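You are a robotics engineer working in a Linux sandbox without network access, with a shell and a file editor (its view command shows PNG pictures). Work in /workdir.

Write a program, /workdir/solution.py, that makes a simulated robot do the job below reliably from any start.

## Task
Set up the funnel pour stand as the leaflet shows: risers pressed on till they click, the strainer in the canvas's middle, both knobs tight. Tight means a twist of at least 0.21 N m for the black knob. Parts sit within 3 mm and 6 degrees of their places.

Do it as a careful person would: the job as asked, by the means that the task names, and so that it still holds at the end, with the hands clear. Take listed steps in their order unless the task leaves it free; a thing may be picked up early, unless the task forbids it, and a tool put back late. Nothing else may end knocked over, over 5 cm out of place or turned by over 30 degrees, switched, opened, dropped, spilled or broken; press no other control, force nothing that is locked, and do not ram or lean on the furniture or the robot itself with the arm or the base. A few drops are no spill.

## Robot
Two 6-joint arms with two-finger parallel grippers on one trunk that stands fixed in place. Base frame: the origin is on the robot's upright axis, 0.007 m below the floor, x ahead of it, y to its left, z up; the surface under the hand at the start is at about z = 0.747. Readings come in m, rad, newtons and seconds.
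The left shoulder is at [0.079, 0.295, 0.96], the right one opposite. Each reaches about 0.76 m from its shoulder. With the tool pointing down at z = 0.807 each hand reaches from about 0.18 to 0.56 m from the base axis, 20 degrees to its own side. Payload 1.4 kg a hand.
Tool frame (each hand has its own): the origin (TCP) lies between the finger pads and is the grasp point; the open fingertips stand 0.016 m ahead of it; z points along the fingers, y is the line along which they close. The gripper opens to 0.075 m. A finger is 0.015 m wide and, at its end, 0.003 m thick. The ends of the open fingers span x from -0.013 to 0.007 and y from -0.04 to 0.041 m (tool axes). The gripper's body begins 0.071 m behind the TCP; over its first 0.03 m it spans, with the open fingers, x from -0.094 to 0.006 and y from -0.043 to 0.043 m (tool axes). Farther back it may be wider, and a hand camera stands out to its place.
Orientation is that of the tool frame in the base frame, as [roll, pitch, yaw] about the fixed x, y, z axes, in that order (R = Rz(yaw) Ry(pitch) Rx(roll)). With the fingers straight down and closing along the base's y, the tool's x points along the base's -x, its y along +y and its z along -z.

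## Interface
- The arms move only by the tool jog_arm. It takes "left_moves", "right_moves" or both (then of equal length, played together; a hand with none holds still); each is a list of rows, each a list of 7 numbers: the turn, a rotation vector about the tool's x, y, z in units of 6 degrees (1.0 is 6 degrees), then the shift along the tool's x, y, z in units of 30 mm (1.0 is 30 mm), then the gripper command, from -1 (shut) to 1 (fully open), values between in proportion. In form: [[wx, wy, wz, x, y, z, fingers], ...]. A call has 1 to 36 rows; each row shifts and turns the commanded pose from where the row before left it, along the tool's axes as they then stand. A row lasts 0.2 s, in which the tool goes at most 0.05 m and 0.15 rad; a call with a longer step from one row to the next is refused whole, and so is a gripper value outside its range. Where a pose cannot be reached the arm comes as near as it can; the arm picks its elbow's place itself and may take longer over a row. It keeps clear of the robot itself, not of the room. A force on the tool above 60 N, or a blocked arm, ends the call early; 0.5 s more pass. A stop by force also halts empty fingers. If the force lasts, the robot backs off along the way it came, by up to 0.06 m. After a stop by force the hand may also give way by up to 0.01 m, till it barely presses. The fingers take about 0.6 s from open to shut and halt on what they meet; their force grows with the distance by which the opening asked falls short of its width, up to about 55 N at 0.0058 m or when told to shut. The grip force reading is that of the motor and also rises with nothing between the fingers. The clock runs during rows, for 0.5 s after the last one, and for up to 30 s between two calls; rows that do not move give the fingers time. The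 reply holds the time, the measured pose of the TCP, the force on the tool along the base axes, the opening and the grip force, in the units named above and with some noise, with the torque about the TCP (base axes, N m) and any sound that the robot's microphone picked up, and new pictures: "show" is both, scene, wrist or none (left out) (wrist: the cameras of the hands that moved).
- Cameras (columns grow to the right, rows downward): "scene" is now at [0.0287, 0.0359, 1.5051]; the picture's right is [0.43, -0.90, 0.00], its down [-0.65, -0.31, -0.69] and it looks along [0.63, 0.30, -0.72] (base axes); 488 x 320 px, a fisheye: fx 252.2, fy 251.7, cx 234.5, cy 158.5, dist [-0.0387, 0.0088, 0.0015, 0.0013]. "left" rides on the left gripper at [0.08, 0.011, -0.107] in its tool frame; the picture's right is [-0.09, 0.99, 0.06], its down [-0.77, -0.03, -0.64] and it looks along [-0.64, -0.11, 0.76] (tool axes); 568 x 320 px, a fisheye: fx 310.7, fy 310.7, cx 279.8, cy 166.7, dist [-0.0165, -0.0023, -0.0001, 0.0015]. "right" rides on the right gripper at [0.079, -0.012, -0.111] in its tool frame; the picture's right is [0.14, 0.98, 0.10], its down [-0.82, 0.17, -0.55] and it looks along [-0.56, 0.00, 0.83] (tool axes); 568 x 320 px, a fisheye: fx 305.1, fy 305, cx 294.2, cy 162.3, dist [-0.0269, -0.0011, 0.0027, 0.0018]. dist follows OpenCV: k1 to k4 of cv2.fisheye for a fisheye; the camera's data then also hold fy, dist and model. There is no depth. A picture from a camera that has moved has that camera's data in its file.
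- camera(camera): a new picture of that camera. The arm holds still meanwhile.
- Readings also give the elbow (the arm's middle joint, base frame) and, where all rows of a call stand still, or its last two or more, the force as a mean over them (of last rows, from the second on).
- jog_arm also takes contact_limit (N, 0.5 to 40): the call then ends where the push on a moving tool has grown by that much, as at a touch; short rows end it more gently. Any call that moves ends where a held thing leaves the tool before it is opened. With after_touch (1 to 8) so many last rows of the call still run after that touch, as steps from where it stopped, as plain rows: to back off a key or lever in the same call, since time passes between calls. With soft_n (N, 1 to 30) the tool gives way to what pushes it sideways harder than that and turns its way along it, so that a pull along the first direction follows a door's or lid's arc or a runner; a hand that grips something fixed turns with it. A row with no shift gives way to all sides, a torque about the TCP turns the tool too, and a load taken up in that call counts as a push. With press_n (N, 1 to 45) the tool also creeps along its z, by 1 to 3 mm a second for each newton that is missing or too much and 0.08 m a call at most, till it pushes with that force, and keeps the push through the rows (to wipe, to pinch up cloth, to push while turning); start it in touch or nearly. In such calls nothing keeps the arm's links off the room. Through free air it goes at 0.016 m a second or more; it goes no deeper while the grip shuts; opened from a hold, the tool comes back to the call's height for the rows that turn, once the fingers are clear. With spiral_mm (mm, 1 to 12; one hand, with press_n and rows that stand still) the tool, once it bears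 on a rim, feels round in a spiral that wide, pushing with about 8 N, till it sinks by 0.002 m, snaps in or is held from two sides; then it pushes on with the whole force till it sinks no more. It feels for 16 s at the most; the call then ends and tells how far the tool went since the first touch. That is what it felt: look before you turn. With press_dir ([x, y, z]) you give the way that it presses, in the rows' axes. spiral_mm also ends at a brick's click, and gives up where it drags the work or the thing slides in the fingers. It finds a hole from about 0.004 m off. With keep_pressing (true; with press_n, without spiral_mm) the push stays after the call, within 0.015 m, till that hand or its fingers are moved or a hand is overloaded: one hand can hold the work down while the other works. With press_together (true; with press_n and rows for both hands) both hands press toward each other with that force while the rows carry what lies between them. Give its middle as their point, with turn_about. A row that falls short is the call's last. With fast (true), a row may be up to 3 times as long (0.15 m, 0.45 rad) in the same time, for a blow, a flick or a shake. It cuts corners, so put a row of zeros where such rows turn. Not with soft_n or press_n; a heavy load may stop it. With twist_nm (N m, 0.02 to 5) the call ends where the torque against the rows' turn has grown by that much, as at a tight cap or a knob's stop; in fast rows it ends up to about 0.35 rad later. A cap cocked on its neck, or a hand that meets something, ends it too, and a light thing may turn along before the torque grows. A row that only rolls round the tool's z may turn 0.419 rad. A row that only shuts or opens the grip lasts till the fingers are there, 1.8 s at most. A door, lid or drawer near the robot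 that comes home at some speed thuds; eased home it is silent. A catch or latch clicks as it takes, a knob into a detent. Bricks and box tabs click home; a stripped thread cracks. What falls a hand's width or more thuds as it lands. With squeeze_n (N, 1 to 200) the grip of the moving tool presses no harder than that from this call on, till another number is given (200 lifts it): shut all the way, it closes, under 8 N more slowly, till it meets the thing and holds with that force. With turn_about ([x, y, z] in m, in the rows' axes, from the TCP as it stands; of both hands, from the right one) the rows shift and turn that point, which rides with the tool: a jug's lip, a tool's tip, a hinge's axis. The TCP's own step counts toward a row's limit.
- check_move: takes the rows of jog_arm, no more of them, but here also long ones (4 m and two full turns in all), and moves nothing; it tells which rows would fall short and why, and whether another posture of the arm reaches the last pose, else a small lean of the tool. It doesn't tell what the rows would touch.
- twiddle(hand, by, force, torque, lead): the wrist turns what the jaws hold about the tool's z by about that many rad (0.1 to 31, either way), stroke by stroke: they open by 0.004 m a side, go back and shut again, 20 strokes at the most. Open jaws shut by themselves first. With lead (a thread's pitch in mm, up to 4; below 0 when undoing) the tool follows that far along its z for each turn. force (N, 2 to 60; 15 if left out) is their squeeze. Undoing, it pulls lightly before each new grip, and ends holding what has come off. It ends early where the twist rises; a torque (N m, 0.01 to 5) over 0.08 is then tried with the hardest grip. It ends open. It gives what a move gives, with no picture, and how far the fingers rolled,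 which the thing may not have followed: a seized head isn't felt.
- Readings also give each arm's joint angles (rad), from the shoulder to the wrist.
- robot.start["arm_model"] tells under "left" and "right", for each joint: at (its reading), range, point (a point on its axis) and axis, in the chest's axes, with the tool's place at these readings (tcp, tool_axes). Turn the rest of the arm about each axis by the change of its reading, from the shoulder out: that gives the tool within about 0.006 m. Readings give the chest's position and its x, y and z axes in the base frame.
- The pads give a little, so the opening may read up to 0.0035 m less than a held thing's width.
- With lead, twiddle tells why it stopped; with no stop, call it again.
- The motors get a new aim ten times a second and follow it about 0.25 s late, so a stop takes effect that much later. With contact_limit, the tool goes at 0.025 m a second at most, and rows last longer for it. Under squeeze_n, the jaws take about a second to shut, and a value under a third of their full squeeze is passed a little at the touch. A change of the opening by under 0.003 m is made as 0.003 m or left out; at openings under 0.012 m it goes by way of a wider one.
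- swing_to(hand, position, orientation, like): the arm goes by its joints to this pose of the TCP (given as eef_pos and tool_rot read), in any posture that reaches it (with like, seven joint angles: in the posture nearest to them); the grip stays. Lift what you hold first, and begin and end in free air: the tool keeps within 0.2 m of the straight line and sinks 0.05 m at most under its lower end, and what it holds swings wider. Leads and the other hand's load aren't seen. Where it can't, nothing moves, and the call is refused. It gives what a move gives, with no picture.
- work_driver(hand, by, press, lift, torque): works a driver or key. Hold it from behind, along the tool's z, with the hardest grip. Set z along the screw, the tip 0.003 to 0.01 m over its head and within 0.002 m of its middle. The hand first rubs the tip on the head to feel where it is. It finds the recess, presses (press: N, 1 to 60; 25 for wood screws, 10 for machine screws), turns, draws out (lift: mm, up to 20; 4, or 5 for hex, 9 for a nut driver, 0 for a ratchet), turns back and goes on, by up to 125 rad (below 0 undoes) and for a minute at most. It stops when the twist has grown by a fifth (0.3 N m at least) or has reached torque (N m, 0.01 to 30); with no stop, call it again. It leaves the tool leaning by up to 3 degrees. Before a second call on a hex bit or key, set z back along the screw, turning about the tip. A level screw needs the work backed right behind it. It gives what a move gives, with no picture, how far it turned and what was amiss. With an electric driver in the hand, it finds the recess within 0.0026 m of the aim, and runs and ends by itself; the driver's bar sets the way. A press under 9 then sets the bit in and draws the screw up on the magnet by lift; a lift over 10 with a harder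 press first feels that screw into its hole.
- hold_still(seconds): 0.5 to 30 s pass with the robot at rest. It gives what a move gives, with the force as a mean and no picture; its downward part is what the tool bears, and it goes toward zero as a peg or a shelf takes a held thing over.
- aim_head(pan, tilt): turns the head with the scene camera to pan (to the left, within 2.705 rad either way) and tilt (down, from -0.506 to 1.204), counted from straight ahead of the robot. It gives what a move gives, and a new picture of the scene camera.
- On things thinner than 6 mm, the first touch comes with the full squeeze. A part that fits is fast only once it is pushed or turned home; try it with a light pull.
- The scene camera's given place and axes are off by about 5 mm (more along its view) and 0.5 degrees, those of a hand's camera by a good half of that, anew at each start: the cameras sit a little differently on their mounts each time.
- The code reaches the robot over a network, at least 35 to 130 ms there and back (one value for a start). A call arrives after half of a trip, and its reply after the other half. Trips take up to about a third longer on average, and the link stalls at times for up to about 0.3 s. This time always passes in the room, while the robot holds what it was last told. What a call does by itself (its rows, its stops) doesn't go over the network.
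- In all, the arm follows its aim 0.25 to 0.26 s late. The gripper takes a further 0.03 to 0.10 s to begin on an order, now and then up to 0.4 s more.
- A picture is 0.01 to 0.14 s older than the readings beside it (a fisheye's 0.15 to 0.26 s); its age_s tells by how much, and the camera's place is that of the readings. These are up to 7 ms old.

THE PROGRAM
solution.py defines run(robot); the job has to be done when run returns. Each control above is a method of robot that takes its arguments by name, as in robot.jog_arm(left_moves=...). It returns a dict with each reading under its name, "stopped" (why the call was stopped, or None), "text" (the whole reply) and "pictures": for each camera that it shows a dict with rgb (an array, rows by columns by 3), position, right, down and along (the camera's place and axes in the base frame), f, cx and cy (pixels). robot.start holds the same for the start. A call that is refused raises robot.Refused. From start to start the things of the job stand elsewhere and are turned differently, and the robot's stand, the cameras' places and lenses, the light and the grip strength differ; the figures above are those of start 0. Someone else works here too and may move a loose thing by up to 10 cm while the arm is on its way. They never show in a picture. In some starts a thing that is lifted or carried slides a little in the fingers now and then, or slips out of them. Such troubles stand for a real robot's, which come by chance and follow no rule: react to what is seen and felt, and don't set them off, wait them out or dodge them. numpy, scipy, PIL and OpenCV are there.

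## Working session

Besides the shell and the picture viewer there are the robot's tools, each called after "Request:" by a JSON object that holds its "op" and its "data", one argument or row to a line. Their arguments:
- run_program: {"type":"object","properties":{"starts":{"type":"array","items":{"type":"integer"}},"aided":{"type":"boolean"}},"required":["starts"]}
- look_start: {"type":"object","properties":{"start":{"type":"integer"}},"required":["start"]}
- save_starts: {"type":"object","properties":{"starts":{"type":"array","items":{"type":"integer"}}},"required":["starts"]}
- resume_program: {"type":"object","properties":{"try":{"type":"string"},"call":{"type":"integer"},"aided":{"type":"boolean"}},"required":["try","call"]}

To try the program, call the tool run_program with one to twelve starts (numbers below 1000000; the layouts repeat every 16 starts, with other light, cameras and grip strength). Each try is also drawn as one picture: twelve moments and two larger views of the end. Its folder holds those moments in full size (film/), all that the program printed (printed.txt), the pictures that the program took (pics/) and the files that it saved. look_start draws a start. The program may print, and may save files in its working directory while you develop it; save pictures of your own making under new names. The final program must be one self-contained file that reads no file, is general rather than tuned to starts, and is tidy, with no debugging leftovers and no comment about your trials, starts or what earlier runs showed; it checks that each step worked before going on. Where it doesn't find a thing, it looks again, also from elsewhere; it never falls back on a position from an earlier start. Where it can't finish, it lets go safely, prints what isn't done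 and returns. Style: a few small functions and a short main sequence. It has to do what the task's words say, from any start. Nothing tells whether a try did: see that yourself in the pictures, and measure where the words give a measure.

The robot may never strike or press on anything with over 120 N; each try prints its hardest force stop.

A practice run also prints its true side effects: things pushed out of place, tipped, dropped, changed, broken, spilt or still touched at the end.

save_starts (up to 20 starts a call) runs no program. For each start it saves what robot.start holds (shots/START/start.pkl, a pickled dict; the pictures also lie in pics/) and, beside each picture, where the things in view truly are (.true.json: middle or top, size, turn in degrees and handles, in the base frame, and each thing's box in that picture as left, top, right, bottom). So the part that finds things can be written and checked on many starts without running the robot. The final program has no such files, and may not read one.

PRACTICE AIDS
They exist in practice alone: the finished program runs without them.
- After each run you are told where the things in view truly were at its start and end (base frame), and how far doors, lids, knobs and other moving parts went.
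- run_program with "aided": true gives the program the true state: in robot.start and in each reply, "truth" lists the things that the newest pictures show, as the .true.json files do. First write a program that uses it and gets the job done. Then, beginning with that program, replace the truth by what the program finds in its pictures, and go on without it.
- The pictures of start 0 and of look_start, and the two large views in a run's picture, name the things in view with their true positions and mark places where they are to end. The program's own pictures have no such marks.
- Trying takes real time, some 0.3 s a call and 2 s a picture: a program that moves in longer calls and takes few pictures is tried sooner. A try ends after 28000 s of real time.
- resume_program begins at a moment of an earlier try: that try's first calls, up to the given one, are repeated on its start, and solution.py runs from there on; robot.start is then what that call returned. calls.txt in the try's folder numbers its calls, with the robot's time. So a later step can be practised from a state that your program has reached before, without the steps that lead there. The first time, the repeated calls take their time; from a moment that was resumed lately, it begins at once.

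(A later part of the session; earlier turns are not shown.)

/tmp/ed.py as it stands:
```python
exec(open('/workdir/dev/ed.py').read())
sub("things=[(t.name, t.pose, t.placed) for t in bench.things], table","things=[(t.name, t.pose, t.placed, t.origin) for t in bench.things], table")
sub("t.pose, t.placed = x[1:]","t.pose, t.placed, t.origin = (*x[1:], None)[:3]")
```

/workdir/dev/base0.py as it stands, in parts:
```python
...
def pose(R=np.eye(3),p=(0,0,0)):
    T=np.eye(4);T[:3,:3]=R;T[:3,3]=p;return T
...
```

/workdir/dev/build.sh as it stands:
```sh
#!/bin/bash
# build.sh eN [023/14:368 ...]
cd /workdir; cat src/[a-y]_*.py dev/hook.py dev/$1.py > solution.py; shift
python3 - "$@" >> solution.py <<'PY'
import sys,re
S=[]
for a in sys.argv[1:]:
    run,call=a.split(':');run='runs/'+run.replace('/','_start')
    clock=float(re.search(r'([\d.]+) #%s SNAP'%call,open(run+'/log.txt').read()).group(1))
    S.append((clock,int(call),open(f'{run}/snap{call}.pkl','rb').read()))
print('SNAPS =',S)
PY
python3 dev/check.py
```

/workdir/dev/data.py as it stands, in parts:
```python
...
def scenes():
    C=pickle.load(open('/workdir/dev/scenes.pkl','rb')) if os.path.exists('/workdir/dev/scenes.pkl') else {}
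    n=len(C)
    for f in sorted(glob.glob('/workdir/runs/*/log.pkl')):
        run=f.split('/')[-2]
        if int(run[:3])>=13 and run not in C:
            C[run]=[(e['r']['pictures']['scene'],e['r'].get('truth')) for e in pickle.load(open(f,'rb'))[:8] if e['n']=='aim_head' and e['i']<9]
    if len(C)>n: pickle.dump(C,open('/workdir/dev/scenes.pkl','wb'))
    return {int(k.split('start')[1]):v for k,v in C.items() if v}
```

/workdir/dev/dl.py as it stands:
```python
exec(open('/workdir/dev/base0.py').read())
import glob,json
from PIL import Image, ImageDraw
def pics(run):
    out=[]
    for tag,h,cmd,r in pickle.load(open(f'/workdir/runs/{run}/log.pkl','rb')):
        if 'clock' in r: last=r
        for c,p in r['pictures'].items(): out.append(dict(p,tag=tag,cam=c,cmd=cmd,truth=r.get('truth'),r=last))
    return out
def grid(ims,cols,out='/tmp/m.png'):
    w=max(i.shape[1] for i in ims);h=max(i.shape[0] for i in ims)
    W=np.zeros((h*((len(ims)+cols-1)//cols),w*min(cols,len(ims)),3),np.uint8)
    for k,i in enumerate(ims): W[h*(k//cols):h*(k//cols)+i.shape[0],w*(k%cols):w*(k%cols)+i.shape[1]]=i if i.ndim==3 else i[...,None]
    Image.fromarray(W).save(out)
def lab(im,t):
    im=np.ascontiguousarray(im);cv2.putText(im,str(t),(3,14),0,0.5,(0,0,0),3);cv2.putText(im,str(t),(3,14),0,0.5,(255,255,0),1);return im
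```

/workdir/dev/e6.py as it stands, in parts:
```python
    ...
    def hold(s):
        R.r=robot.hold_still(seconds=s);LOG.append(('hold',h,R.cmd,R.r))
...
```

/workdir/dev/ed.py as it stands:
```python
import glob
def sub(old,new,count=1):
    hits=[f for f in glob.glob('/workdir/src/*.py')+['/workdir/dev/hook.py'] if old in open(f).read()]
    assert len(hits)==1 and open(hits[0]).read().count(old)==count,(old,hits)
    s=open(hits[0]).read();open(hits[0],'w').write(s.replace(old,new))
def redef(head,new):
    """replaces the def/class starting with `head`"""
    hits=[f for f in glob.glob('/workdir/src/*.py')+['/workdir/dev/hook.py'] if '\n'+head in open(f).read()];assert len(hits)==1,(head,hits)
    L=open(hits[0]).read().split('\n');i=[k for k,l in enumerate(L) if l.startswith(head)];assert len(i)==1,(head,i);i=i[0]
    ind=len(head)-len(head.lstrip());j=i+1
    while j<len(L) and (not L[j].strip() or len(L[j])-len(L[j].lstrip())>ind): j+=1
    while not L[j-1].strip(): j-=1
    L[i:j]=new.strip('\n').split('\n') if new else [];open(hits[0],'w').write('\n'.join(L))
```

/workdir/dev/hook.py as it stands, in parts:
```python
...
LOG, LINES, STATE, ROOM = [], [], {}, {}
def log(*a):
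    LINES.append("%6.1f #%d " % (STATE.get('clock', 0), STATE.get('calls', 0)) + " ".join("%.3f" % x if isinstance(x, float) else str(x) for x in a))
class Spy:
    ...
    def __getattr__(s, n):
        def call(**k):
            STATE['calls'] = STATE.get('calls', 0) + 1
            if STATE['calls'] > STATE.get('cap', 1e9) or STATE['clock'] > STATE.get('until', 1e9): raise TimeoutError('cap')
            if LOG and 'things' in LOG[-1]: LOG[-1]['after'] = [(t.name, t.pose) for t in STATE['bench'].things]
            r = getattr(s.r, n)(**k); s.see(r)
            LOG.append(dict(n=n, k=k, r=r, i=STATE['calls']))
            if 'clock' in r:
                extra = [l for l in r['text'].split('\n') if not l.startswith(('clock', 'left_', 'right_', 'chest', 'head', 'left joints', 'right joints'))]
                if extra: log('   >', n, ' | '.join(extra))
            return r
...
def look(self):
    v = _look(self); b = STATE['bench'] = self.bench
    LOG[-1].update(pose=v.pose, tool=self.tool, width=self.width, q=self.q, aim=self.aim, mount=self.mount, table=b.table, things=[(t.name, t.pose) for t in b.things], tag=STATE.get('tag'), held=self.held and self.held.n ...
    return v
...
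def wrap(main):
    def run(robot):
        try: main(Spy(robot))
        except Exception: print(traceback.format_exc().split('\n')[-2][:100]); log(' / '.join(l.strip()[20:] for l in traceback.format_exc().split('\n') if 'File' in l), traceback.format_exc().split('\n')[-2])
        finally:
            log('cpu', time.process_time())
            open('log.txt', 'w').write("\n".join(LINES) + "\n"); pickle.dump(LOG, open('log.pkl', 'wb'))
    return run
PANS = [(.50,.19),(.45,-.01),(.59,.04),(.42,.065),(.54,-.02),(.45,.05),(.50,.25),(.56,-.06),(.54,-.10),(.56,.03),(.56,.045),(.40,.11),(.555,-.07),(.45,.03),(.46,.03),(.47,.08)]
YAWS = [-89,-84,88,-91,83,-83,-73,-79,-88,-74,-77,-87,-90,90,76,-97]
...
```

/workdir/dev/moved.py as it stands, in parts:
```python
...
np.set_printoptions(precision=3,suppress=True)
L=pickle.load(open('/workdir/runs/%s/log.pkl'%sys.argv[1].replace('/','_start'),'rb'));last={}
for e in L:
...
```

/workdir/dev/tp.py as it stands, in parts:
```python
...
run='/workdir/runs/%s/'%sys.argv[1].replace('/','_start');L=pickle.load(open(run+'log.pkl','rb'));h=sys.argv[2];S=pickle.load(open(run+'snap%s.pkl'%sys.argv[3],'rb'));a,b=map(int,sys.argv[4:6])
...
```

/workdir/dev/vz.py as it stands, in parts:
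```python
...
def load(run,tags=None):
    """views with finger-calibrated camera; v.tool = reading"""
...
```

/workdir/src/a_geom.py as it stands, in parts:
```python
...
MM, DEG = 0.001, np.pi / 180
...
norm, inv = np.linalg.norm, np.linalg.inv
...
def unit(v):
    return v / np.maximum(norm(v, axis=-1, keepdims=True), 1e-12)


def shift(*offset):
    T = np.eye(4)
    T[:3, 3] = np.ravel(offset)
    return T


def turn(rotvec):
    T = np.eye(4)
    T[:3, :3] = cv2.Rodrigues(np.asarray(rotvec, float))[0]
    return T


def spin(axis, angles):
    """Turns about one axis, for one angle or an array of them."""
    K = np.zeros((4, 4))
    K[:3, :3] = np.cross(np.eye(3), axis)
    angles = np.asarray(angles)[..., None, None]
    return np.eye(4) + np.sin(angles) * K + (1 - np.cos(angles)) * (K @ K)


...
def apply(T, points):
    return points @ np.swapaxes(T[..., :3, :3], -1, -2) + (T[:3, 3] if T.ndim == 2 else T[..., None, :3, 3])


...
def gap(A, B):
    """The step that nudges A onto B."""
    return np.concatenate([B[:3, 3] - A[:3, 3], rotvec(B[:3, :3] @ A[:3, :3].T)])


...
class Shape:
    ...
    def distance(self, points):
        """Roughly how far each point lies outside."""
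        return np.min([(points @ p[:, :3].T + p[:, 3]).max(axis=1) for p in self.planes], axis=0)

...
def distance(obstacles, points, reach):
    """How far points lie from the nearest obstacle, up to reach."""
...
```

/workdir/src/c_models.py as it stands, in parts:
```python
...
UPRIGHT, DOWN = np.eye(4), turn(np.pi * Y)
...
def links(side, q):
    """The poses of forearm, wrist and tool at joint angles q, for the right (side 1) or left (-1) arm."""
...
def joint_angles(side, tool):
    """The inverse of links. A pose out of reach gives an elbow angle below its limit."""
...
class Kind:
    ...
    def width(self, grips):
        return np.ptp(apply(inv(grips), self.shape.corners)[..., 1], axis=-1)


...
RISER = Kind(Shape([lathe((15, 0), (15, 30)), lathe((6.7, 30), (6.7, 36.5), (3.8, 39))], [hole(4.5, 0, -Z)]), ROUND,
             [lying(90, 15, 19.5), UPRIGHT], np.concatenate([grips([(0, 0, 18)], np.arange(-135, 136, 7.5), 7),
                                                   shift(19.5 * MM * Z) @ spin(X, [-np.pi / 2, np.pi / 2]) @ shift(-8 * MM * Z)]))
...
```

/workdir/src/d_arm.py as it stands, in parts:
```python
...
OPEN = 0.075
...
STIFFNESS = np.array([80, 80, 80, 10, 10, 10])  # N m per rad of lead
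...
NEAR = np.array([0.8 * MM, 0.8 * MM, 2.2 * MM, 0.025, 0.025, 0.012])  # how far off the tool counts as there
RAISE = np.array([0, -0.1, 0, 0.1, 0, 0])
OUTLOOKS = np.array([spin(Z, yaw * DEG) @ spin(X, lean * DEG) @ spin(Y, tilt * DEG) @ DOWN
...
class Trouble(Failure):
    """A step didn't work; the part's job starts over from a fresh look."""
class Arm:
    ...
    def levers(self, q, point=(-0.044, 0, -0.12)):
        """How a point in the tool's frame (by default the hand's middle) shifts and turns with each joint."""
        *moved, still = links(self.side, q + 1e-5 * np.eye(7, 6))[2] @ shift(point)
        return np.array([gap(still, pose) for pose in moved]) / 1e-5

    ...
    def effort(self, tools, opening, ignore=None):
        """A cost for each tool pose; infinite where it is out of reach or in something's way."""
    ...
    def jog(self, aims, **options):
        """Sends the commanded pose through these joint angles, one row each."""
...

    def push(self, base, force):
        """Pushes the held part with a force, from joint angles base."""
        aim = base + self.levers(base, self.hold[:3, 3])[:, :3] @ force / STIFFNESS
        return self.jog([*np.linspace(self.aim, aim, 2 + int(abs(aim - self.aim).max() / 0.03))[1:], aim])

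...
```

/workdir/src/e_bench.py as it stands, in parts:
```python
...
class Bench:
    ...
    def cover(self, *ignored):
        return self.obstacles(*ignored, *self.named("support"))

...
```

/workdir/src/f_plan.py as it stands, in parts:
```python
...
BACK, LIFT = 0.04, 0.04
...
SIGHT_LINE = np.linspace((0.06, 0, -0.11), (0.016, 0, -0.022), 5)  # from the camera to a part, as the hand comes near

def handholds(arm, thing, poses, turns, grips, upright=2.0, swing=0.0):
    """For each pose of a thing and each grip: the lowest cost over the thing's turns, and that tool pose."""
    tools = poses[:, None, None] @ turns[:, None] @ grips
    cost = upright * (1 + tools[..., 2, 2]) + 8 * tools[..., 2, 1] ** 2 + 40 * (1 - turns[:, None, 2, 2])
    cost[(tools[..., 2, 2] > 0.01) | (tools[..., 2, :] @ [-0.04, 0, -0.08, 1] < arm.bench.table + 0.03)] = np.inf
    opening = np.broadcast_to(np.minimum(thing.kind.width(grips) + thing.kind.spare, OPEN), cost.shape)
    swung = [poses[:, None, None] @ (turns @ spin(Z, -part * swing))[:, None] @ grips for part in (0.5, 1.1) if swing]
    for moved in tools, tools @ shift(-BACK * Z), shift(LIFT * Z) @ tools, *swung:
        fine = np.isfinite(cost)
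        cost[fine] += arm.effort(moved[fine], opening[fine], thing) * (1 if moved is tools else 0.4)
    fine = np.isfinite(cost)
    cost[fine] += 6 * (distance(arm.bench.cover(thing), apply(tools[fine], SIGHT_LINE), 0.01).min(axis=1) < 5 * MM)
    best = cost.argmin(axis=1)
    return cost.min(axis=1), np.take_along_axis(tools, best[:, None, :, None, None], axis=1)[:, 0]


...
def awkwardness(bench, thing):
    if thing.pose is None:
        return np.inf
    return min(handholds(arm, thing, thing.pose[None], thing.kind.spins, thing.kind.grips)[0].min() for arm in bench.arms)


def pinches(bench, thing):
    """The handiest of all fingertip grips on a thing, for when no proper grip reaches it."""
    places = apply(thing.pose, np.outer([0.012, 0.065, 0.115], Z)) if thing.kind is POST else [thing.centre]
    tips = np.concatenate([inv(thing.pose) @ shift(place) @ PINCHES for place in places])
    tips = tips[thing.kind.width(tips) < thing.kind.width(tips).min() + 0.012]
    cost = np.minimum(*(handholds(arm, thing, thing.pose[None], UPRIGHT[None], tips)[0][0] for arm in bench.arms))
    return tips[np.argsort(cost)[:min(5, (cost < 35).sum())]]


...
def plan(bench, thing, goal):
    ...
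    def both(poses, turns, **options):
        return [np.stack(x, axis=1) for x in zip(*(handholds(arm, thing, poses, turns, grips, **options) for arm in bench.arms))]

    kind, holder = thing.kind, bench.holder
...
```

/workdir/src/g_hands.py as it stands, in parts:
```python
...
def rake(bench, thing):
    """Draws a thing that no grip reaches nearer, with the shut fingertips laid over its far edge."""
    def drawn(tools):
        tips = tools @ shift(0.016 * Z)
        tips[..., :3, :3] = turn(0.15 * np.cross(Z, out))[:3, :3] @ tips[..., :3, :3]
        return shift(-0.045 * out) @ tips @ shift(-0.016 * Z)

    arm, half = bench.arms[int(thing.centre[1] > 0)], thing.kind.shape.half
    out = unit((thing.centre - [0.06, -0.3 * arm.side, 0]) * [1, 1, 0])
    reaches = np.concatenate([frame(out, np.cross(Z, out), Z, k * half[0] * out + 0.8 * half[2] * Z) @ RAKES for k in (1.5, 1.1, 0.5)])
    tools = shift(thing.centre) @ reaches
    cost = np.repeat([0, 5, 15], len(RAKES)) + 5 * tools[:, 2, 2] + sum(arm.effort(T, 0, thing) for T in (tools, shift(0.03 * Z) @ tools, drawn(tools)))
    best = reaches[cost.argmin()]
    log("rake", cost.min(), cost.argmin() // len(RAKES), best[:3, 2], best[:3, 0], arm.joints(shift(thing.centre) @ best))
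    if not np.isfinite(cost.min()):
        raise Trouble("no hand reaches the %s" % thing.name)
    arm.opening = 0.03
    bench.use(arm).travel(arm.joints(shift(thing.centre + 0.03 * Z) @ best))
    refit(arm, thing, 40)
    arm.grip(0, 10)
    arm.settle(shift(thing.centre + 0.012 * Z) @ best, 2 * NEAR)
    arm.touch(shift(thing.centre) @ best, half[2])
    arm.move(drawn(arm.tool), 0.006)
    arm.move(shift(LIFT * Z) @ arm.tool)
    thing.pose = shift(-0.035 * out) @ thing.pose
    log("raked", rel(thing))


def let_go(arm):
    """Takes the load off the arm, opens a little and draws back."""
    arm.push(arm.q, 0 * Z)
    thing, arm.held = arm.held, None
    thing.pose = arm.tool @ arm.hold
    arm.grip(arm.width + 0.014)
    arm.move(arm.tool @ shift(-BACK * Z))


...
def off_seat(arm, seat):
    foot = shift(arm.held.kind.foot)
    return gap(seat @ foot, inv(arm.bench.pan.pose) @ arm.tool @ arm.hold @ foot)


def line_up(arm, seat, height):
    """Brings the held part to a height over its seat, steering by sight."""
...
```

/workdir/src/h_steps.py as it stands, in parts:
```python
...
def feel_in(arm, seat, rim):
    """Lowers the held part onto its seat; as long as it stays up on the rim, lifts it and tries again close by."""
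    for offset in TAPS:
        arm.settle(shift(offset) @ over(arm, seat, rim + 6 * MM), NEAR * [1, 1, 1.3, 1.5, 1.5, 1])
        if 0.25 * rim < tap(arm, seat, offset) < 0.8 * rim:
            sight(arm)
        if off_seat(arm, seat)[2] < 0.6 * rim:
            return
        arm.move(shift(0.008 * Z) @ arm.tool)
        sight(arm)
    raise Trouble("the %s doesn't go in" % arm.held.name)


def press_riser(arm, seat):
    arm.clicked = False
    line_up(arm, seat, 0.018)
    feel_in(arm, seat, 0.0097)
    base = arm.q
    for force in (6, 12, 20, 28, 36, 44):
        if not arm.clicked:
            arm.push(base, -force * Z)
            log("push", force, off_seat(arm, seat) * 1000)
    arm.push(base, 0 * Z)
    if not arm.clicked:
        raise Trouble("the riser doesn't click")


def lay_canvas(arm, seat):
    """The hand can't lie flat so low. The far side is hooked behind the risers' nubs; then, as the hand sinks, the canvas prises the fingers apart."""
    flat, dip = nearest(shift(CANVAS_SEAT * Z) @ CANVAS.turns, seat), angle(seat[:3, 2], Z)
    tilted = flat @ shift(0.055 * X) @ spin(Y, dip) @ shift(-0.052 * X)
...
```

```bash
cd /workdir && cat dev/vz.py | head -40; cat > /tmp/t.py <<'E'
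exec(open('/workdir/dev/vz.py').read())
import re
np.set_printoptions(precision=2,suppress=True,linewidth=200)
for s in (2,12,6,10,15):
    L=pickle.load(open('/workdir/runs/052_start%d/log.pkl'%s,'rb'));T=open('/workdir/runs/052_start%d/log.txt'%s).read()
    calls=[int(x) for x in re.findall(r'#(\d+) push (?:36|44)',T)]+[int(x) for x in re.findall(r'#(\d+) .*> jog.*blocked',T)]
    C={}
    for e in L:
        r=e['r']
        if e['n']=='swing_to': C[e['k']['hand']]=shift(e['k']['position'])@turn(Rotation.from_euler('xyz',e['k']['orientation']).as_rotvec())
        if e['n']=='jog_arm':
            h='left' if 'left_moves' in e['k'] else 'right'
            if h not in C: continue
            rows=[]
            for row in e['k'][h+'_moves']:
                C[h]=C[h]@shift(np.array(row[3:6])*.03)@turn(np.array(row[:3])*6*DEG);rows.append(C[h])
            if e['i'] in calls:
                sd=1 if h=='right' else -1;q=np.delete(prev[h+'_joint angles'],2)
                print(s,e['i'],'BLOCK' if r['stopped'] else 'snap ' if 'snap' in r['text'] else '     ',len(rows),joint_angles(sd,C[h])-q,joint_angles(sd,C[h]),'d %.3f'%norm(C[h][:3,3]-prev[h+'_eef_pos']),r[h+'_wrist_force'],'dt %.2f'%(r['clock']-prev['clock']), 'OOR' if 'reach' in r['text'] else '')
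        if 'left_eef_pos' in r: prev=r
E
python3 /tmp/t.py
```

```text
exec(open('/workdir/dev/dl.py').read())
fk0,ik0=fk,ik
import os
for f in sorted(glob.glob('/workdir/src/[a-y]_*.py')): exec(compile(open(f).read(),f,'exec'))
def draw(view,items,scale=2,crop=None,gamma=0.8,flip=True):
    im=cv2.resize(((view.rgb/255)**gamma*255).astype(np.uint8),None,fx=scale,fy=scale,interpolation=cv2.INTER_CUBIC)
    cols=[(255,0,0),(0,255,0),(0,80,255),(255,0,255),(0,255,255)]
    for k,(sh,T) in enumerate(items):
        _,uv,n,l=view.outline(sh,T)
        for u,nn,ll in zip(uv,n,l):
            t=np.array([nn[1],-nn[0]])*ll*0.2
            a,b=[tuple(int(round(x*16)) for x in (u+s*t+0.5)*scale-0.5) for s in(-1,1)]
            cv2.line(im,a,b,cols[k%5],1,cv2.LINE_AA,4)
    if crop is not None:
        c=(view.project(np.asarray(crop[0]))+.5)*scale;r=int(crop[1]*scale)
        im=cv2.getRectSubPix(im,(2*r,2*r),(float(int(c[0]))+.5,float(int(c[1]))+.5))
    return np.ascontiguousarray(im[::-1,::-1]) if flip and view.size[0]==568 else im
def tpose(t): return shift(t['centre'])@turn(Z*t['yaw']*DEG)
def rrect(a,b,r,z):
    return np.array([[sx*(a-r)+r*np.cos(t),sy*(b-r)+r*np.sin(t),z] for k,(sx,sy) in enumerate([(1,1),(-1,1),(-1,-1),(1,-1)]) for t in k*np.pi/2+np.linspace(0,np.pi/2,5)])
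from scipy.spatial import cKDTree
def bundle(make,par,D,fixed=(),widths=(4,4,3,3,2,2,1.5,1.5,1.2,1.2,1,1),slack=[.02]*3+[.1]*3,sig=3.0):
    """D: list of [views, pose, prior]"""
    keys=[k for k in par if k not in fixed];par=dict(par)
    for w in widths:
        S=make(**par);dP=[]
        for k in keys:
            S2=make(**dict(par,**{k:par[k]+0.002}));d=(S2.points[cKDTree(S2.points).query(S.points)[1]]-S.points)/0.002
            d[norm(d,axis=1)>0.004]=0;dP.append(d)
        tree=cKDTree(S.points);H=np.eye(len(keys))/sig**2;g=np.zeros(len(keys));sc=[]
        for d in D:
            d[1],s,_=fit(d[0],S,d[1],slack,d[2] if len(d)>2 else None,(w,));sc.append(s);T=d[1]
            A=np.zeros((6+len(keys),)*2);A[:6,:6]=np.diag(1/np.square(slack));b=np.zeros(len(A))
            if len(d)>2:b[:6]=A[:6,:6]@gap(T,d[2])
            for v in d[0]:
                e=Edges(v,S,T,int(2*w+2));B=inv(v.pose)
                if not len(e.uv):continue
                idx=tree.query(e.points)[1]
                J=[e.travel(B@nudged(T,1e-5*x))/1e-5 for x in np.eye(6)]
                J+=[((v.project(apply(T,e.points+0.01*x[idx]))-e.uv)*e.normals).sum(1)/0.01 for x in dP]
2 250 BLOCK 4 [-0.    0.25  0.15  0.36 -0.   -0.  ] [0.38 1.53 0.82 1.01 1.58 0.02] d 0.258 [-11.3, 4.3, 0.8] dt 1.90 
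2 291 BLOCK 4 [-0.    0.26  0.14  0.35 -0.01 -0.  ] [0.38 1.57 0.74 1.05 1.59 0.02] d 0.256 [-11.9, 6.0, 2.9] dt 2.10 
2 400 BLOCK 4 [ 0.    0.26  0.15  0.38 -0.    0.  ] [0.38 1.48 0.92 0.97 1.59 0.02] d 0.263 [-10.2, 3.8, 0.7] dt 1.80 
2 439 BLOCK 4 [-0.    0.24  0.17  0.36 -0.02  0.  ] [0.39 1.48 0.91 0.97 1.6  0.02] d 0.258 [-12.1, 5.7, 1.8] dt 1.90 
12 205 BLOCK 4 [-0.    0.24  0.15  0.35  0.05 -0.01] [ 0.45  1.42  1.03  0.9   1.52 -0.05] d 0.252 [-12.4, -6.9, 1.5] dt 1.90 
6 215       3 [-0.    0.21  0.1   0.01 -0.17 -0.01] [ 0.25  1.29  1.16  1.06  1.43 -1.83] d 0.146 [-2.5, 1.1, 32.7] dt 1.20 
6 216 snap  3 [-0.    0.25  0.12  0.01 -0.2  -0.01] [ 0.25  1.34  1.18  1.06  1.39 -1.84] d 0.174 [2.2, -0.5, 37.7] dt 1.20 
6 355       3 [-0.    0.19  0.09 -0.1  -0.17 -0.  ] [ 0.1   1.28  1.13  0.97  1.44 -1.21] d 0.124 [-1.8, 1.2, 32.4] dt 1.20 
6 356 snap  3 [-0.    0.23  0.11 -0.13 -0.2  -0.01] [ 0.1   1.33  1.15  0.95  1.4  -1.21] d 0.144 [0.8, 1.3, 38.3] dt 1.30 
6 490       3 [ 0.    0.18  0.08 -0.12 -0.14 -0.  ] [ 0.34  1.1   1.44  0.78  1.45 -0.95] d 0.102 [0.1, 0.3, 31.6] dt 1.10 
6 491       3 [-0.    0.21  0.09 -0.15 -0.17 -0.  ] [ 0.34  1.14  1.46  0.75  1.41 -0.95] d 0.120 [-0.4, 0.0, 36.2] dt 1.30 
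6 527       3 [-0.    0.18  0.08 -0.13 -0.14 -0.  ] [ 0.34  1.12  1.42  0.77  1.45 -0.95] d 0.103 [-2.3, 0.4, 32.2] dt 1.20 
6 528       3 [-0.    0.21  0.09 -0.16 -0.17 -0.  ] [ 0.34  1.16  1.44  0.74  1.41 -0.95] d 0.119 [1.0, -0.1, 39.0] dt 1.20 
6 607       3 [-0.    0.18  0.07 -0.21 -0.19 -0.01] [ 0.37  1.21  1.24  0.87  1.5  -0.92] d 0.107 [-1.6, 0.1, 32.5] dt 1.20 
6 608 snap  3 [-0.    0.21  0.08 -0.26 -0.23 -0.01] [ 0.37  1.25  1.26  0.82  1.45 -0.92] d 0.124 [0.2, 0.8, 39.3] dt 1.20 
6 761 snap  3 [-0.    0.16  0.07 -0.12 -0.15 -0.01] [ 0.17  0.95  1.67  0.69  1.43 -1.14] d 0.088 [-1.0, 1.1, 32.1] dt 1.10 
10 391       4 [-0.    0.23  0.1   0.11 -0.29  0.  ] [ 0.73  1.53  0.75  1.25  1.52 -1.87] d 0.197 [-0.3, 0.2, 30.8] dt 1.50 
10 392 snap  4 [-0.01  0.28  0.13  0.14 -0.35  0.  ] [ 0.73  1.59  0.78  1.28  1.46 -1.87] d 0.232 [0.2, 2.0, 37.5] dt 1.40 
10 506 snap  3 [-0.    0.21  0.1   0.01 -0.15 -0.01] [ 0.54  1.32  1.06  1.12  1.41 -1.8 ] d 0.145 [4.6, -1.9, 31.7] dt 1.20 
15 173       3 [-0.    0.2   0.1   0.03  0.15  0.  ] [0.29 1.24 1.22 1.03 1.73 1.73] d 0.145 [3.3, -1.1, 31.4] dt 1.20 
15 174 snap  3 [-0.    0.24  0.12  0.03  0.18  0.  ] [0.29 1.29 1.25 1.03 1.76 1.73] d 0.171 [0.5, 0.4, 38.3] dt 1.30 
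15 255       3 [-0.    0.21  0.11  0.05 -0.12  0.  ] [ 0.61  1.36  1.02  1.15  1.4  -1.85] d 0.158 [2.4, -2.0, 31.9] dt 1.20 
15 256 snap  3 [-0.    0.25  0.14  0.06 -0.15  0.  ] [ 0.61  1.41  1.05  1.16  1.37 -1.85] d 0.187 [7.8, -4.8, 38.5] dt 1.20 
15 343       3 [-0.    0.17  0.08 -0.06 -0.12 -0.  ] [ 0.53  0.98  1.62  0.74  1.41 -1.16] d 0.099 [-0.5, 0.6, 31.2] dt 1.30 
15 344 snap  3 [-0.    0.19  0.1  -0.07 -0.15 -0.  ] [ 0.53  1.02  1.64  0.73  1.39 -1.16] d 0.117 [-1.4, 0.9, 38.1] dt 1.20 
15 483       3 [-0.    0.21  0.1  -0.01  0.17  0.01] [0.66 1.31 1.08 1.11 1.72 1.8 ] d 0.145 [4.8, 3.6, 33.3] dt 1.20 
15 484 snap  3 [-0.    0.24  0.12 -0.    0.2   0.01] [0.66 1.36 1.11 1.11 1.76 1.8 ] d 0.171 [-6.9, -4.6, 38.2] dt 1.20 
```

```bash
cd /workdir && grep -l "press_n" dev/*.py; python3 - <<'E'
exec(open('dev/ed.py').read())
redef('def handholds(','''
def handholds(arm, thing, pose, turns, grips, upright=2.0, swing=0.0):
    """For each grip on a thing at a pose: the lowest cost over the thing's turns, and that tool pose."""
    tools = pose @ turns[:, None] @ grips
    cost = upright * (1 + tools[..., 2, 2]) + 8 * tools[..., 2, 1] ** 2 + 40 * (1 - turns[:, None, 2, 2])
    cost[(tools[..., 2, 2] > 0.01) | (tools[..., 2, :] @ [-0.04, 0, -0.08, 1] < arm.bench.table + 0.03)] = np.inf
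    opening = np.broadcast_to(np.minimum(thing.kind.width(grips) + thing.kind.spare, OPEN), cost.shape)
    swung = [pose @ (turns @ spin(Z, -part * swing))[:, None] @ grips for part in (0.5, 1.1) if swing]
    for moved in tools, tools @ shift(-BACK * Z), shift(LIFT * Z) @ tools, *swung:
        fine = np.isfinite(cost)
        cost[fine] += arm.effort(moved[fine], opening[fine], thing) * (1 if moved is tools else 0.4)
    fine = np.isfinite(cost)
    cost[fine] += 6 * (distance(arm.bench.cover(thing), apply(tools[fine], SIGHT_LINE), 0.01).min(axis=1) < 5 * MM)
    return cost.min(axis=0), tools[cost.argmin(axis=0), np.arange(len(grips))]
''')
sub("handholds(arm, thing, thing.pose[None], thing.kind.spins, thing.kind.grips)[0].min()","handholds(arm, thing, thing.pose, thing.kind.spins, thing.kind.grips)[0].min()")
sub("handholds(arm, thing, thing.pose[None], UPRIGHT[None], tips)[0][0]","handholds(arm, thing, thing.pose, UPRIGHT[None], tips)[0]")
sub("""        return [np.stack(x, axis=1) for x in zip(*(handholds(arm, thing, poses, turns, grips, **options) for arm in bench.arms))]
""","""        found = [handholds(arm, thing, pose, turns, grips, **options) for pose in poses for arm in bench.arms]
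        return [np.reshape(x, (len(poses), 2, *x[0].shape)) for x in zip(*found)]
""")
sub("""    LINES.append("%6.1f #%d " % (STATE.get('clock', 0), STATE.get('calls', 0)) + " ".join("%.3f" % x if isinstance(x, float) else str(x) for x in a))""",
"""    open('log.txt', 'a').write("%6.1f #%d " % (STATE.get('clock', 0), STATE.get('calls', 0)) + " ".join("%.3f" % x if isinstance(x, float) else str(x) for x in a) + "\\n")""")
sub("""            LOG.append(dict(n=n, k=k, r=r, i=STATE['calls']))""","""            if LOG: pickle.dump(LOG.pop(), open('log.pkl', 'ab'))
            LOG.append(dict(n=n, k=k, r=r, i=STATE['calls']))""")
sub("""            log('cpu', time.process_time())
            open('log.txt', 'w').write("\\n".join(LINES) + "\\n"); pickle.dump(LOG, open('log.pkl', 'wb'))""","""            import resource
            log('cpu', int(time.process_time()), 'MB', resource.getrusage(0).ru_maxrss // 1000); pickle.dump(LOG.pop(), open('log.pkl', 'ab'))""")
E
cat dev/dl.py; sed -n 40,69p dev/vz.py | grep -n "pickle"; grep -ln "log.pkl" dev/*.py
```

```text
dev/e13.py
dev/e6.py
exec(open('/workdir/dev/base0.py').read())
import glob,json
from PIL import Image, ImageDraw
def pics(run):
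    out=[]
    for tag,h,cmd,r in pickle.load(open(f'/workdir/runs/{run}/log.pkl','rb')):
        if 'clock' in r: last=r
        for c,p in r['pictures'].items(): out.append(dict(p,tag=tag,cam=c,cmd=cmd,truth=r.get('truth'),r=last))
    return out
def grid(ims,cols,out='/tmp/m.png'):
    w=max(i.shape[1] for i in ims);h=max(i.shape[0] for i in ims)
    W=np.zeros((h*((len(ims)+cols-1)//cols),w*min(cols,len(ims)),3),np.uint8)
    for k,i in enumerate(ims): W[h*(k//cols):h*(k//cols)+i.shape[0],w*(k%cols):w*(k%cols)+i.shape[1]]=i if i.ndim==3 else i[...,None]
    Image.fromarray(W).save(out)
def lab(im,t):
    im=np.ascontiguousarray(im);cv2.putText(im,str(t),(3,14),0,0.5,(0,0,0),3);cv2.putText(im,str(t),(3,14),0,0.5,(255,255,0),1);return im
25:    for e in pickle.load(open('/workdir/runs/%s/log.pkl'%run.replace('/','_start'),'rb')):
dev/a5.py
dev/a6.py
dev/base0.py
dev/bl.py
dev/clear.py
dev/data.py
dev/dl.py
dev/er.py
dev/hook.py
dev/leads.py
dev/moved.py
dev/rd.py
dev/tight.py
dev/tp.py
dev/vz.py
```

```bash
cd /workdir && cat >> dev/dl.py <<'E'
def entries(run):
    f=open('/workdir/runs/%s/log.pkl'%run.replace('/','_start'),'rb')
    while True:
        try: e=pickle.load(f)
        except Exception: return
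        yield from (e if isinstance(e,list) else [e])
E
grep -n "log.pkl" dev/{vz,rd,tight,tp,moved,data}.py | cut -c1-220
python3 - <<'E'
import re
for f,old,new in [('vz',"pickle.load(open('/workdir/runs/%s/log.pkl'%run.replace('/','_start'),'rb'))","entries(run)"),
 ('rd',"pickle.load(open('/workdir/runs/%s/log.pkl'%sys.argv[1].replace('/','_start'),'rb'))","entries(sys.argv[1])"),
 ('data',"int(run[:3])>=13","13<=int(run[:3])<50")]:
    s=open(f'/workdir/dev/{f}.py').read();assert old in s;open(f'/workdir/dev/{f}.py','w').write(s.replace(old,new))
E
cat dev/tp.py dev/moved.py dev/tight.py; grep -n -B3 -A8 press_n dev/e13.py | cut -c1-220; python3 -c "
import pickle;print(len(pickle.load(open('/workdir/dev/scenes.pkl','rb'))))"
```

```text
dev/vz.py:64:    for e in pickle.load(open('/workdir/runs/%s/log.pkl'%run.replace('/','_start'),'rb')):
dev/rd.py:4:L=pickle.load(open('/workdir/runs/%s/log.pkl'%sys.argv[1].replace('/','_start'),'rb'));h=sys.argv[2];a,b=map(int,sys.argv[3:5])
dev/tight.py:7:    run,c=a.split(':');c=int(c);L=pickle.load(open('/workdir/runs/%s/log.pkl'%run.replace('/','_start'),'rb'));k0=L[0]['i']
dev/tp.py:5:run='/workdir/runs/%s/'%sys.argv[1].replace('/','_start');L=pickle.load(open(run+'log.pkl','rb'));h=sys.argv[2];S=pickle.load(open(run+'snap%s.pkl'%sys.argv[3],'rb'));a,b=map(int,sys.argv[4:6])
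dev/moved.py:3:L=pickle.load(open('/workdir/runs/%s/log.pkl'%sys.argv[1].replace('/','_start'),'rb'));last={}
dev/data.py:9:    for f in sorted(glob.glob('/workdir/runs/*/log.pkl')):
"""tp.py run hand snapcall from to : believed tool pose in the true pan frame"""
exec(open('/workdir/dev/vz.py').read())
import sys
np.set_printoptions(precision=1,suppress=True,linewidth=200)
run='/workdir/runs/%s/'%sys.argv[1].replace('/','_start');L=pickle.load(open(run+'log.pkl','rb'));h=sys.argv[2];S=pickle.load(open(run+'snap%s.pkl'%sys.argv[3],'rb'));a,b=map(int,sys.argv[4:6])
side=1 if h=='right' else -1;err=S['arms'][0 if side==1 else 1]['error'];P=S['things'][1][1]
for e in L:
    r=e['r']
    if a<=e['i']<=b and h+'_eef_pos' in r:
        q=np.delete(r[h+'_joint angles'],2);T=inv(P)@shift(err[6:])@links(side,q+err[:6])[2]
        print(e['i'],e['n'][:5],T[:3,3]*1000,'z',(T[:3,2]*100).round(),'F',np.array(r[h+'_wrist_force']),'M',r[h+'_moment'],'w',r[h+'_gripper_width'],r[h+'_gripper_force'])
import pickle,sys,numpy as np
np.set_printoptions(precision=3,suppress=True)
L=pickle.load(open('/workdir/runs/%s/log.pkl'%sys.argv[1].replace('/','_start'),'rb'));last={}
for e in L:
    if not e['r'].get('pictures'): continue
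    for t in e['r'].get('truth') or []:
        k=t.get('id',t['name']);c=np.array(t['centre'])
        if k in last and (np.linalg.norm(c-last[k][0])>.003) and len(sys.argv)>2 and any(a in t['name'] for a in sys.argv[2:]): print(last[k][2],'->',e['i'],k,last[k][0],c,last[k][1],t.get('yaw'))
        last[k]=(c,t.get('yaw'),e['i'])
if len(sys.argv)==2: print(L[3]['r']['truth'][:3]); print([ (e['i'],len(e['r'].get('truth') or [])) for e in L[:30]])
"""tight.py run/start:call ... : what was nearest on a TIGHT travel"""
exec(open('/workdir/dev/vz.py').read())
import sys
np.set_printoptions(precision=2,suppress=True,linewidth=200)
KINDS = dict([k[:2] for k in KIT])
for a in sys.argv[1:]:
    run,c=a.split(':');c=int(c);L=pickle.load(open('/workdir/runs/%s/log.pkl'%run.replace('/','_start'),'rb'));k0=L[0]['i']
    e=L[c+1-k0];h=[k for k in e['k'] if k.endswith('_moves')][0][:-6];side=1 if h=='right' else -1
    prev=[x for x in L[:c+1-k0] if h+'_joint angles' in x['r']][-1];th=[x for x in L[:c+1-k0] if 'things' in x][-1];held=th.get('held');th=th.get('after',th['things'])
    nxt=[x for x in L[c+1-k0:] if x['n']=='swing_to'][0]
    for tag,x in (('from',prev),('to',nxt)):
        q=np.delete(x['r'][h+'_joint angles'],2);f,w,t=links(side,q);o=[]
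        for nm,P,B in (('hand',t,HAND_BALLS),('fing',t,FINGER_BALLS),('wrist',w,WRIST_BALLS),('fore',f,FOREARM_BALLS)):
            for n,p in th:
                if p is not None and n in KINDS: o.append((round(float((KINDS[n].body.distance(apply(inv(p)@P,B[:,:3]))-B[:,3]).min())*1000),nm,n,p[:3,3]))
        print(a,h,held,tag,t[:3,3],t[:3,2],*sorted(o,key=lambda x:x[0])[0])
23-                arm.push([-F * Z * .8, -F * Z, -F * Z], th.pose[:3, 3]); arm.look(); log('push', F, gap(tool, arm.tool) * 1000, rel(th))
24-            arm.push([-30 * Z, -20 * Z, -10 * Z], th.pose[:3, 3])
25-        else:
26:            arm.note(robot.jog_arm(**{arm.name + '_moves': [[0] * 6 + [-1]] * 20}, press_n=25, spiral_mm=4, show='none'))
27-            arm.look(); log('spiral', gap(tool, arm.tool) * 1000, rel(th)); arm.relax()
28-        let_go(arm); arm.look(); log(rel(th), rel(bench.pan))
29-run = wrap(main)
84
```

```bash
cd /workdir && sed -i "s|pickle.load(open(run+'log.pkl','rb'))|entries(sys.argv[1])|" dev/tp.py && sed -i "s|L=pickle.load(open('/workdir/runs/%s/log.pkl'%run.replace('/','_start'),'rb'))|L=list(entries(run))|" dev/tight.py && sed -i "1i exec(open('/workdir/dev/dl.py').read())" dev/moved.py && sed -i "s|L=pickle.load(open('/workdir/runs/%s/log.pkl'%sys.argv\[1\].replace('/','_start'),'rb'))|L=entries(sys.argv[1])|" dev/moved.py && python3 - <<'E'
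exec(open('dev/ed.py').read())
redef('    def push(','''
    def push(self, base, force=0.0):
        """Pushes the held part down, from joint angles base. Far out, the arm only finds the force by leaning outward too."""
        tool = links(self.side, base)[2]
        for slant in np.arange(0, 0.5, 0.02):
            aim = base + self.levers(base, self.hold[:3, 3])[:, :3] @ (slant * self.outward(tool[:3, 3]) - Z) * force / STIFFNESS
            if norm(gap(tool, links(self.side, aim)[2])[:3]) < LONGEST_LEAD:
                break
        if force: log("  slant", slant)
        return self.jog([*np.linspace(self.aim, aim, 2 + int(abs(aim - self.aim).max() / 0.03))[1:], aim])

    def outward(self, point):
        return unit((point - [0.06, -0.3 * self.side, 0]) * [1, 1, 0])
''')
sub("RAISE = np.array","LONGEST_LEAD = 0.235  # by which the commanded pose may lie off the tool\nRAISE = np.array")
sub("unit((thing.centre - [0.06, -0.3 * arm.side, 0]) * [1, 1, 0])","arm.outward(thing.centre)")
sub("arm.push(arm.q, 0 * Z)","arm.push(arm.q)")
redef('def press_riser(','''
def press_riser(arm, seat):
    arm.clicked = False
    try:
        line_up(arm, seat, 0.018)
        feel_in(arm, seat, 0.0097)
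        base = arm.q
        for force in (6, 12, 20, 26, 30, 34, 38, 42, 46, 50, 54):
            if not arm.clicked:
                arm.push(base, force)
                log("push", force, off_seat(arm, seat) * 1000, arm.reply[arm.name + "_wrist_force"])
        arm.push(base)
        raise Trouble("the riser doesn't click")
    except Trouble:
        if not arm.clicked:
            raise
''')
sub("        if off_seat(arm, seat)[2] < 0.6 * rim:","        if off_seat(arm, seat)[2] < 0.6 * rim or arm.clicked and arm.held.kind is RISER:")
E
cat > dev/short.py <<'E'
STEPS = [(STEPS[0][0], STEPS[0][1], STEPS[0][2])]
_let_go = let_go
def let_go(arm):
    _let_go(arm); P = STATE['P']; arm.look(); log('PAN moved', gap(P, STATE['P']) * 1000); raise TimeoutError
run = wrap(run)
E
dev/build.sh short 052/2:219
```

```text
ok 1.0s
```

Request:
{"op": "resume_program", "data": {
  "try": "052_start2",
  "call": 219,
  "aided": true
}}

```text
start 2: the program ran to its end; ended at 525 s after 39 calls; force stops 0; side effects: none; picture: runs/053_start2/film.png
truly, at the start (base frame, m): drip pan middle [0.591, 0.04, 0.766], turned 88.0 degrees; primed canvas middle [0.595, 0.316, 0.794], turned 83.0 degrees; pink strainer middle [0.535, -0.452, 0.762], turned 41.0 degrees; square post middle [0.399, 0.198, 0.759], turned 81.0 degrees; square post middle [0.538, 0.314, 0.759], turned 81.0 degrees; oak bridge middle [0.416, -0.071, 0.768], turned 76.0 degrees; purple funnel middle [0.41, -0.302, 0.782], turned 19.0 degrees; white funnel middle [0.723, -0.312, 0.782], turned -8.0 degrees; teal funnel middle [0.341, -0.282, 0.782], turned -96.0 degrees; yellow riser middle [0.504, -0.305, 0.764], turned 62.0 degrees; yellow riser middle [0.7, -0.214, 0.764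], turned -128.0 degrees; yellow riser middle [0.499, -0.378, 0.764], turned -177.0 degrees; yellow riser middle [0.405, -0.43, 0.764], turned -156.0 degrees; black knob middle [0.518, -0.212, 0.757], turned -149.0 degrees; black knob middle [0.325, -0.182, 0.757], turned -24.0 degrees; wooden trestle middle [0.43, -0.064, 0.756], turned -96.0 degrees
truly, at the end (base frame, m): drip pan middle [0.591, 0.04, 0.766], turned 88.0 degrees; primed canvas middle [0.595, 0.316, 0.794], turned 83.0 degrees; pink strainer middle [0.535, -0.452, 0.762], turned 41.0 degrees; square post middle [0.399, 0.198, 0.759], turned 81.0 degrees; square post middle [0.538, 0.314, 0.759], turned 81.0 degrees; oak bridge middle [0.416, -0.071, 0.768], turned 76.0 degrees; purple funnel middle [0.41, -0.302, 0.782], turned 19.0 degrees; white funnel middle [0.723, -0.312, 0.782], turned -8.0 degrees; teal funnel middle [0.341, -0.282, 0.782], turned -96.0 degrees; yellow riser middle [0.635, 0.081, 0.777], turned -81.0 degrees; yellow riser middle [0.7, -0.214, 0.764], turned -128.0 degrees; yellow riser middle [0.499, -0.378, 0.764], turned -177.0 degrees; black knob middle [0.518, -0.212, 0.757], turned -149.0 degrees; black knob middle [0.325, -0.182, 0.757], turned -24.0 degrees; wooden trestle middle [0.43, -0.064, 0.756], turned -96.0 degrees; wooden rest middle [0.596, 0.304, 0.774], turned -94.0 degrees
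TimeoutError
```

```bash
cd /workdir; grep -E "push|slant|>|PAN|felt|cpu|SETB" runs/053_start2/log.txt | cut -c1-200 | head -50
```

```text
 508.5 #246 felt [0. 0. 0.] [ 0.3 -0.1  0.6 16.1  6.9 -1.5] TRUE [ 42.5 -42.5   9.5] tilt 2 yaw -169 ERR [-0.1  0.2 -0.4]
 508.5 #246   slant 0.000
 510.3 #247 push 6 [ 0.5  0.7  0.  19.5  5.7 -1.4] [-4.2, 2.2, 6.7]
 510.3 #247   slant 0.000
 511.6 #248 push 12 [ 1.2  2.6 -2.6 28.4  2.8 -1.4] [2.5, -1.2, 10.8]
 511.6 #248   slant 0.000
 513.0 #249 push 20 [ 2.3  7.2 -9.4 41.9  0.4 -1.7] [0.5, -1.2, 16.9]
 513.0 #249   slant 0.000
 514.4 #250 push 26 [  2.2   8.  -10.8  49.5  -0.5  -2. ] [-4.8, 1.7, 22.7]
 514.4 #250   slant 0.020
 515.4 #251 push 30 [  2.8  10.4 -17.6  61.1  -3.3  -2.6] [5.1, -2.3, 25.0]
 515.4 #251   slant 0.160
 516.8 #252 push 34 [  3.   10.9 -19.9  61.3  -3.3  -2.5] [-0.9, 0.1, 28.9]
 516.8 #252   slant 0.280
 518.2 #253    > jog_arm heard: snap
 518.2 #253 push 38 [  2.3   8.9 -20.1  53.4  -0.6  -2.6] [-5.9, 1.8, 32.6]
 524.8 #258 PAN moved [0. 0. 0. 0. 0. 0.]
 524.8 #258 cpu 2 MB 141
```

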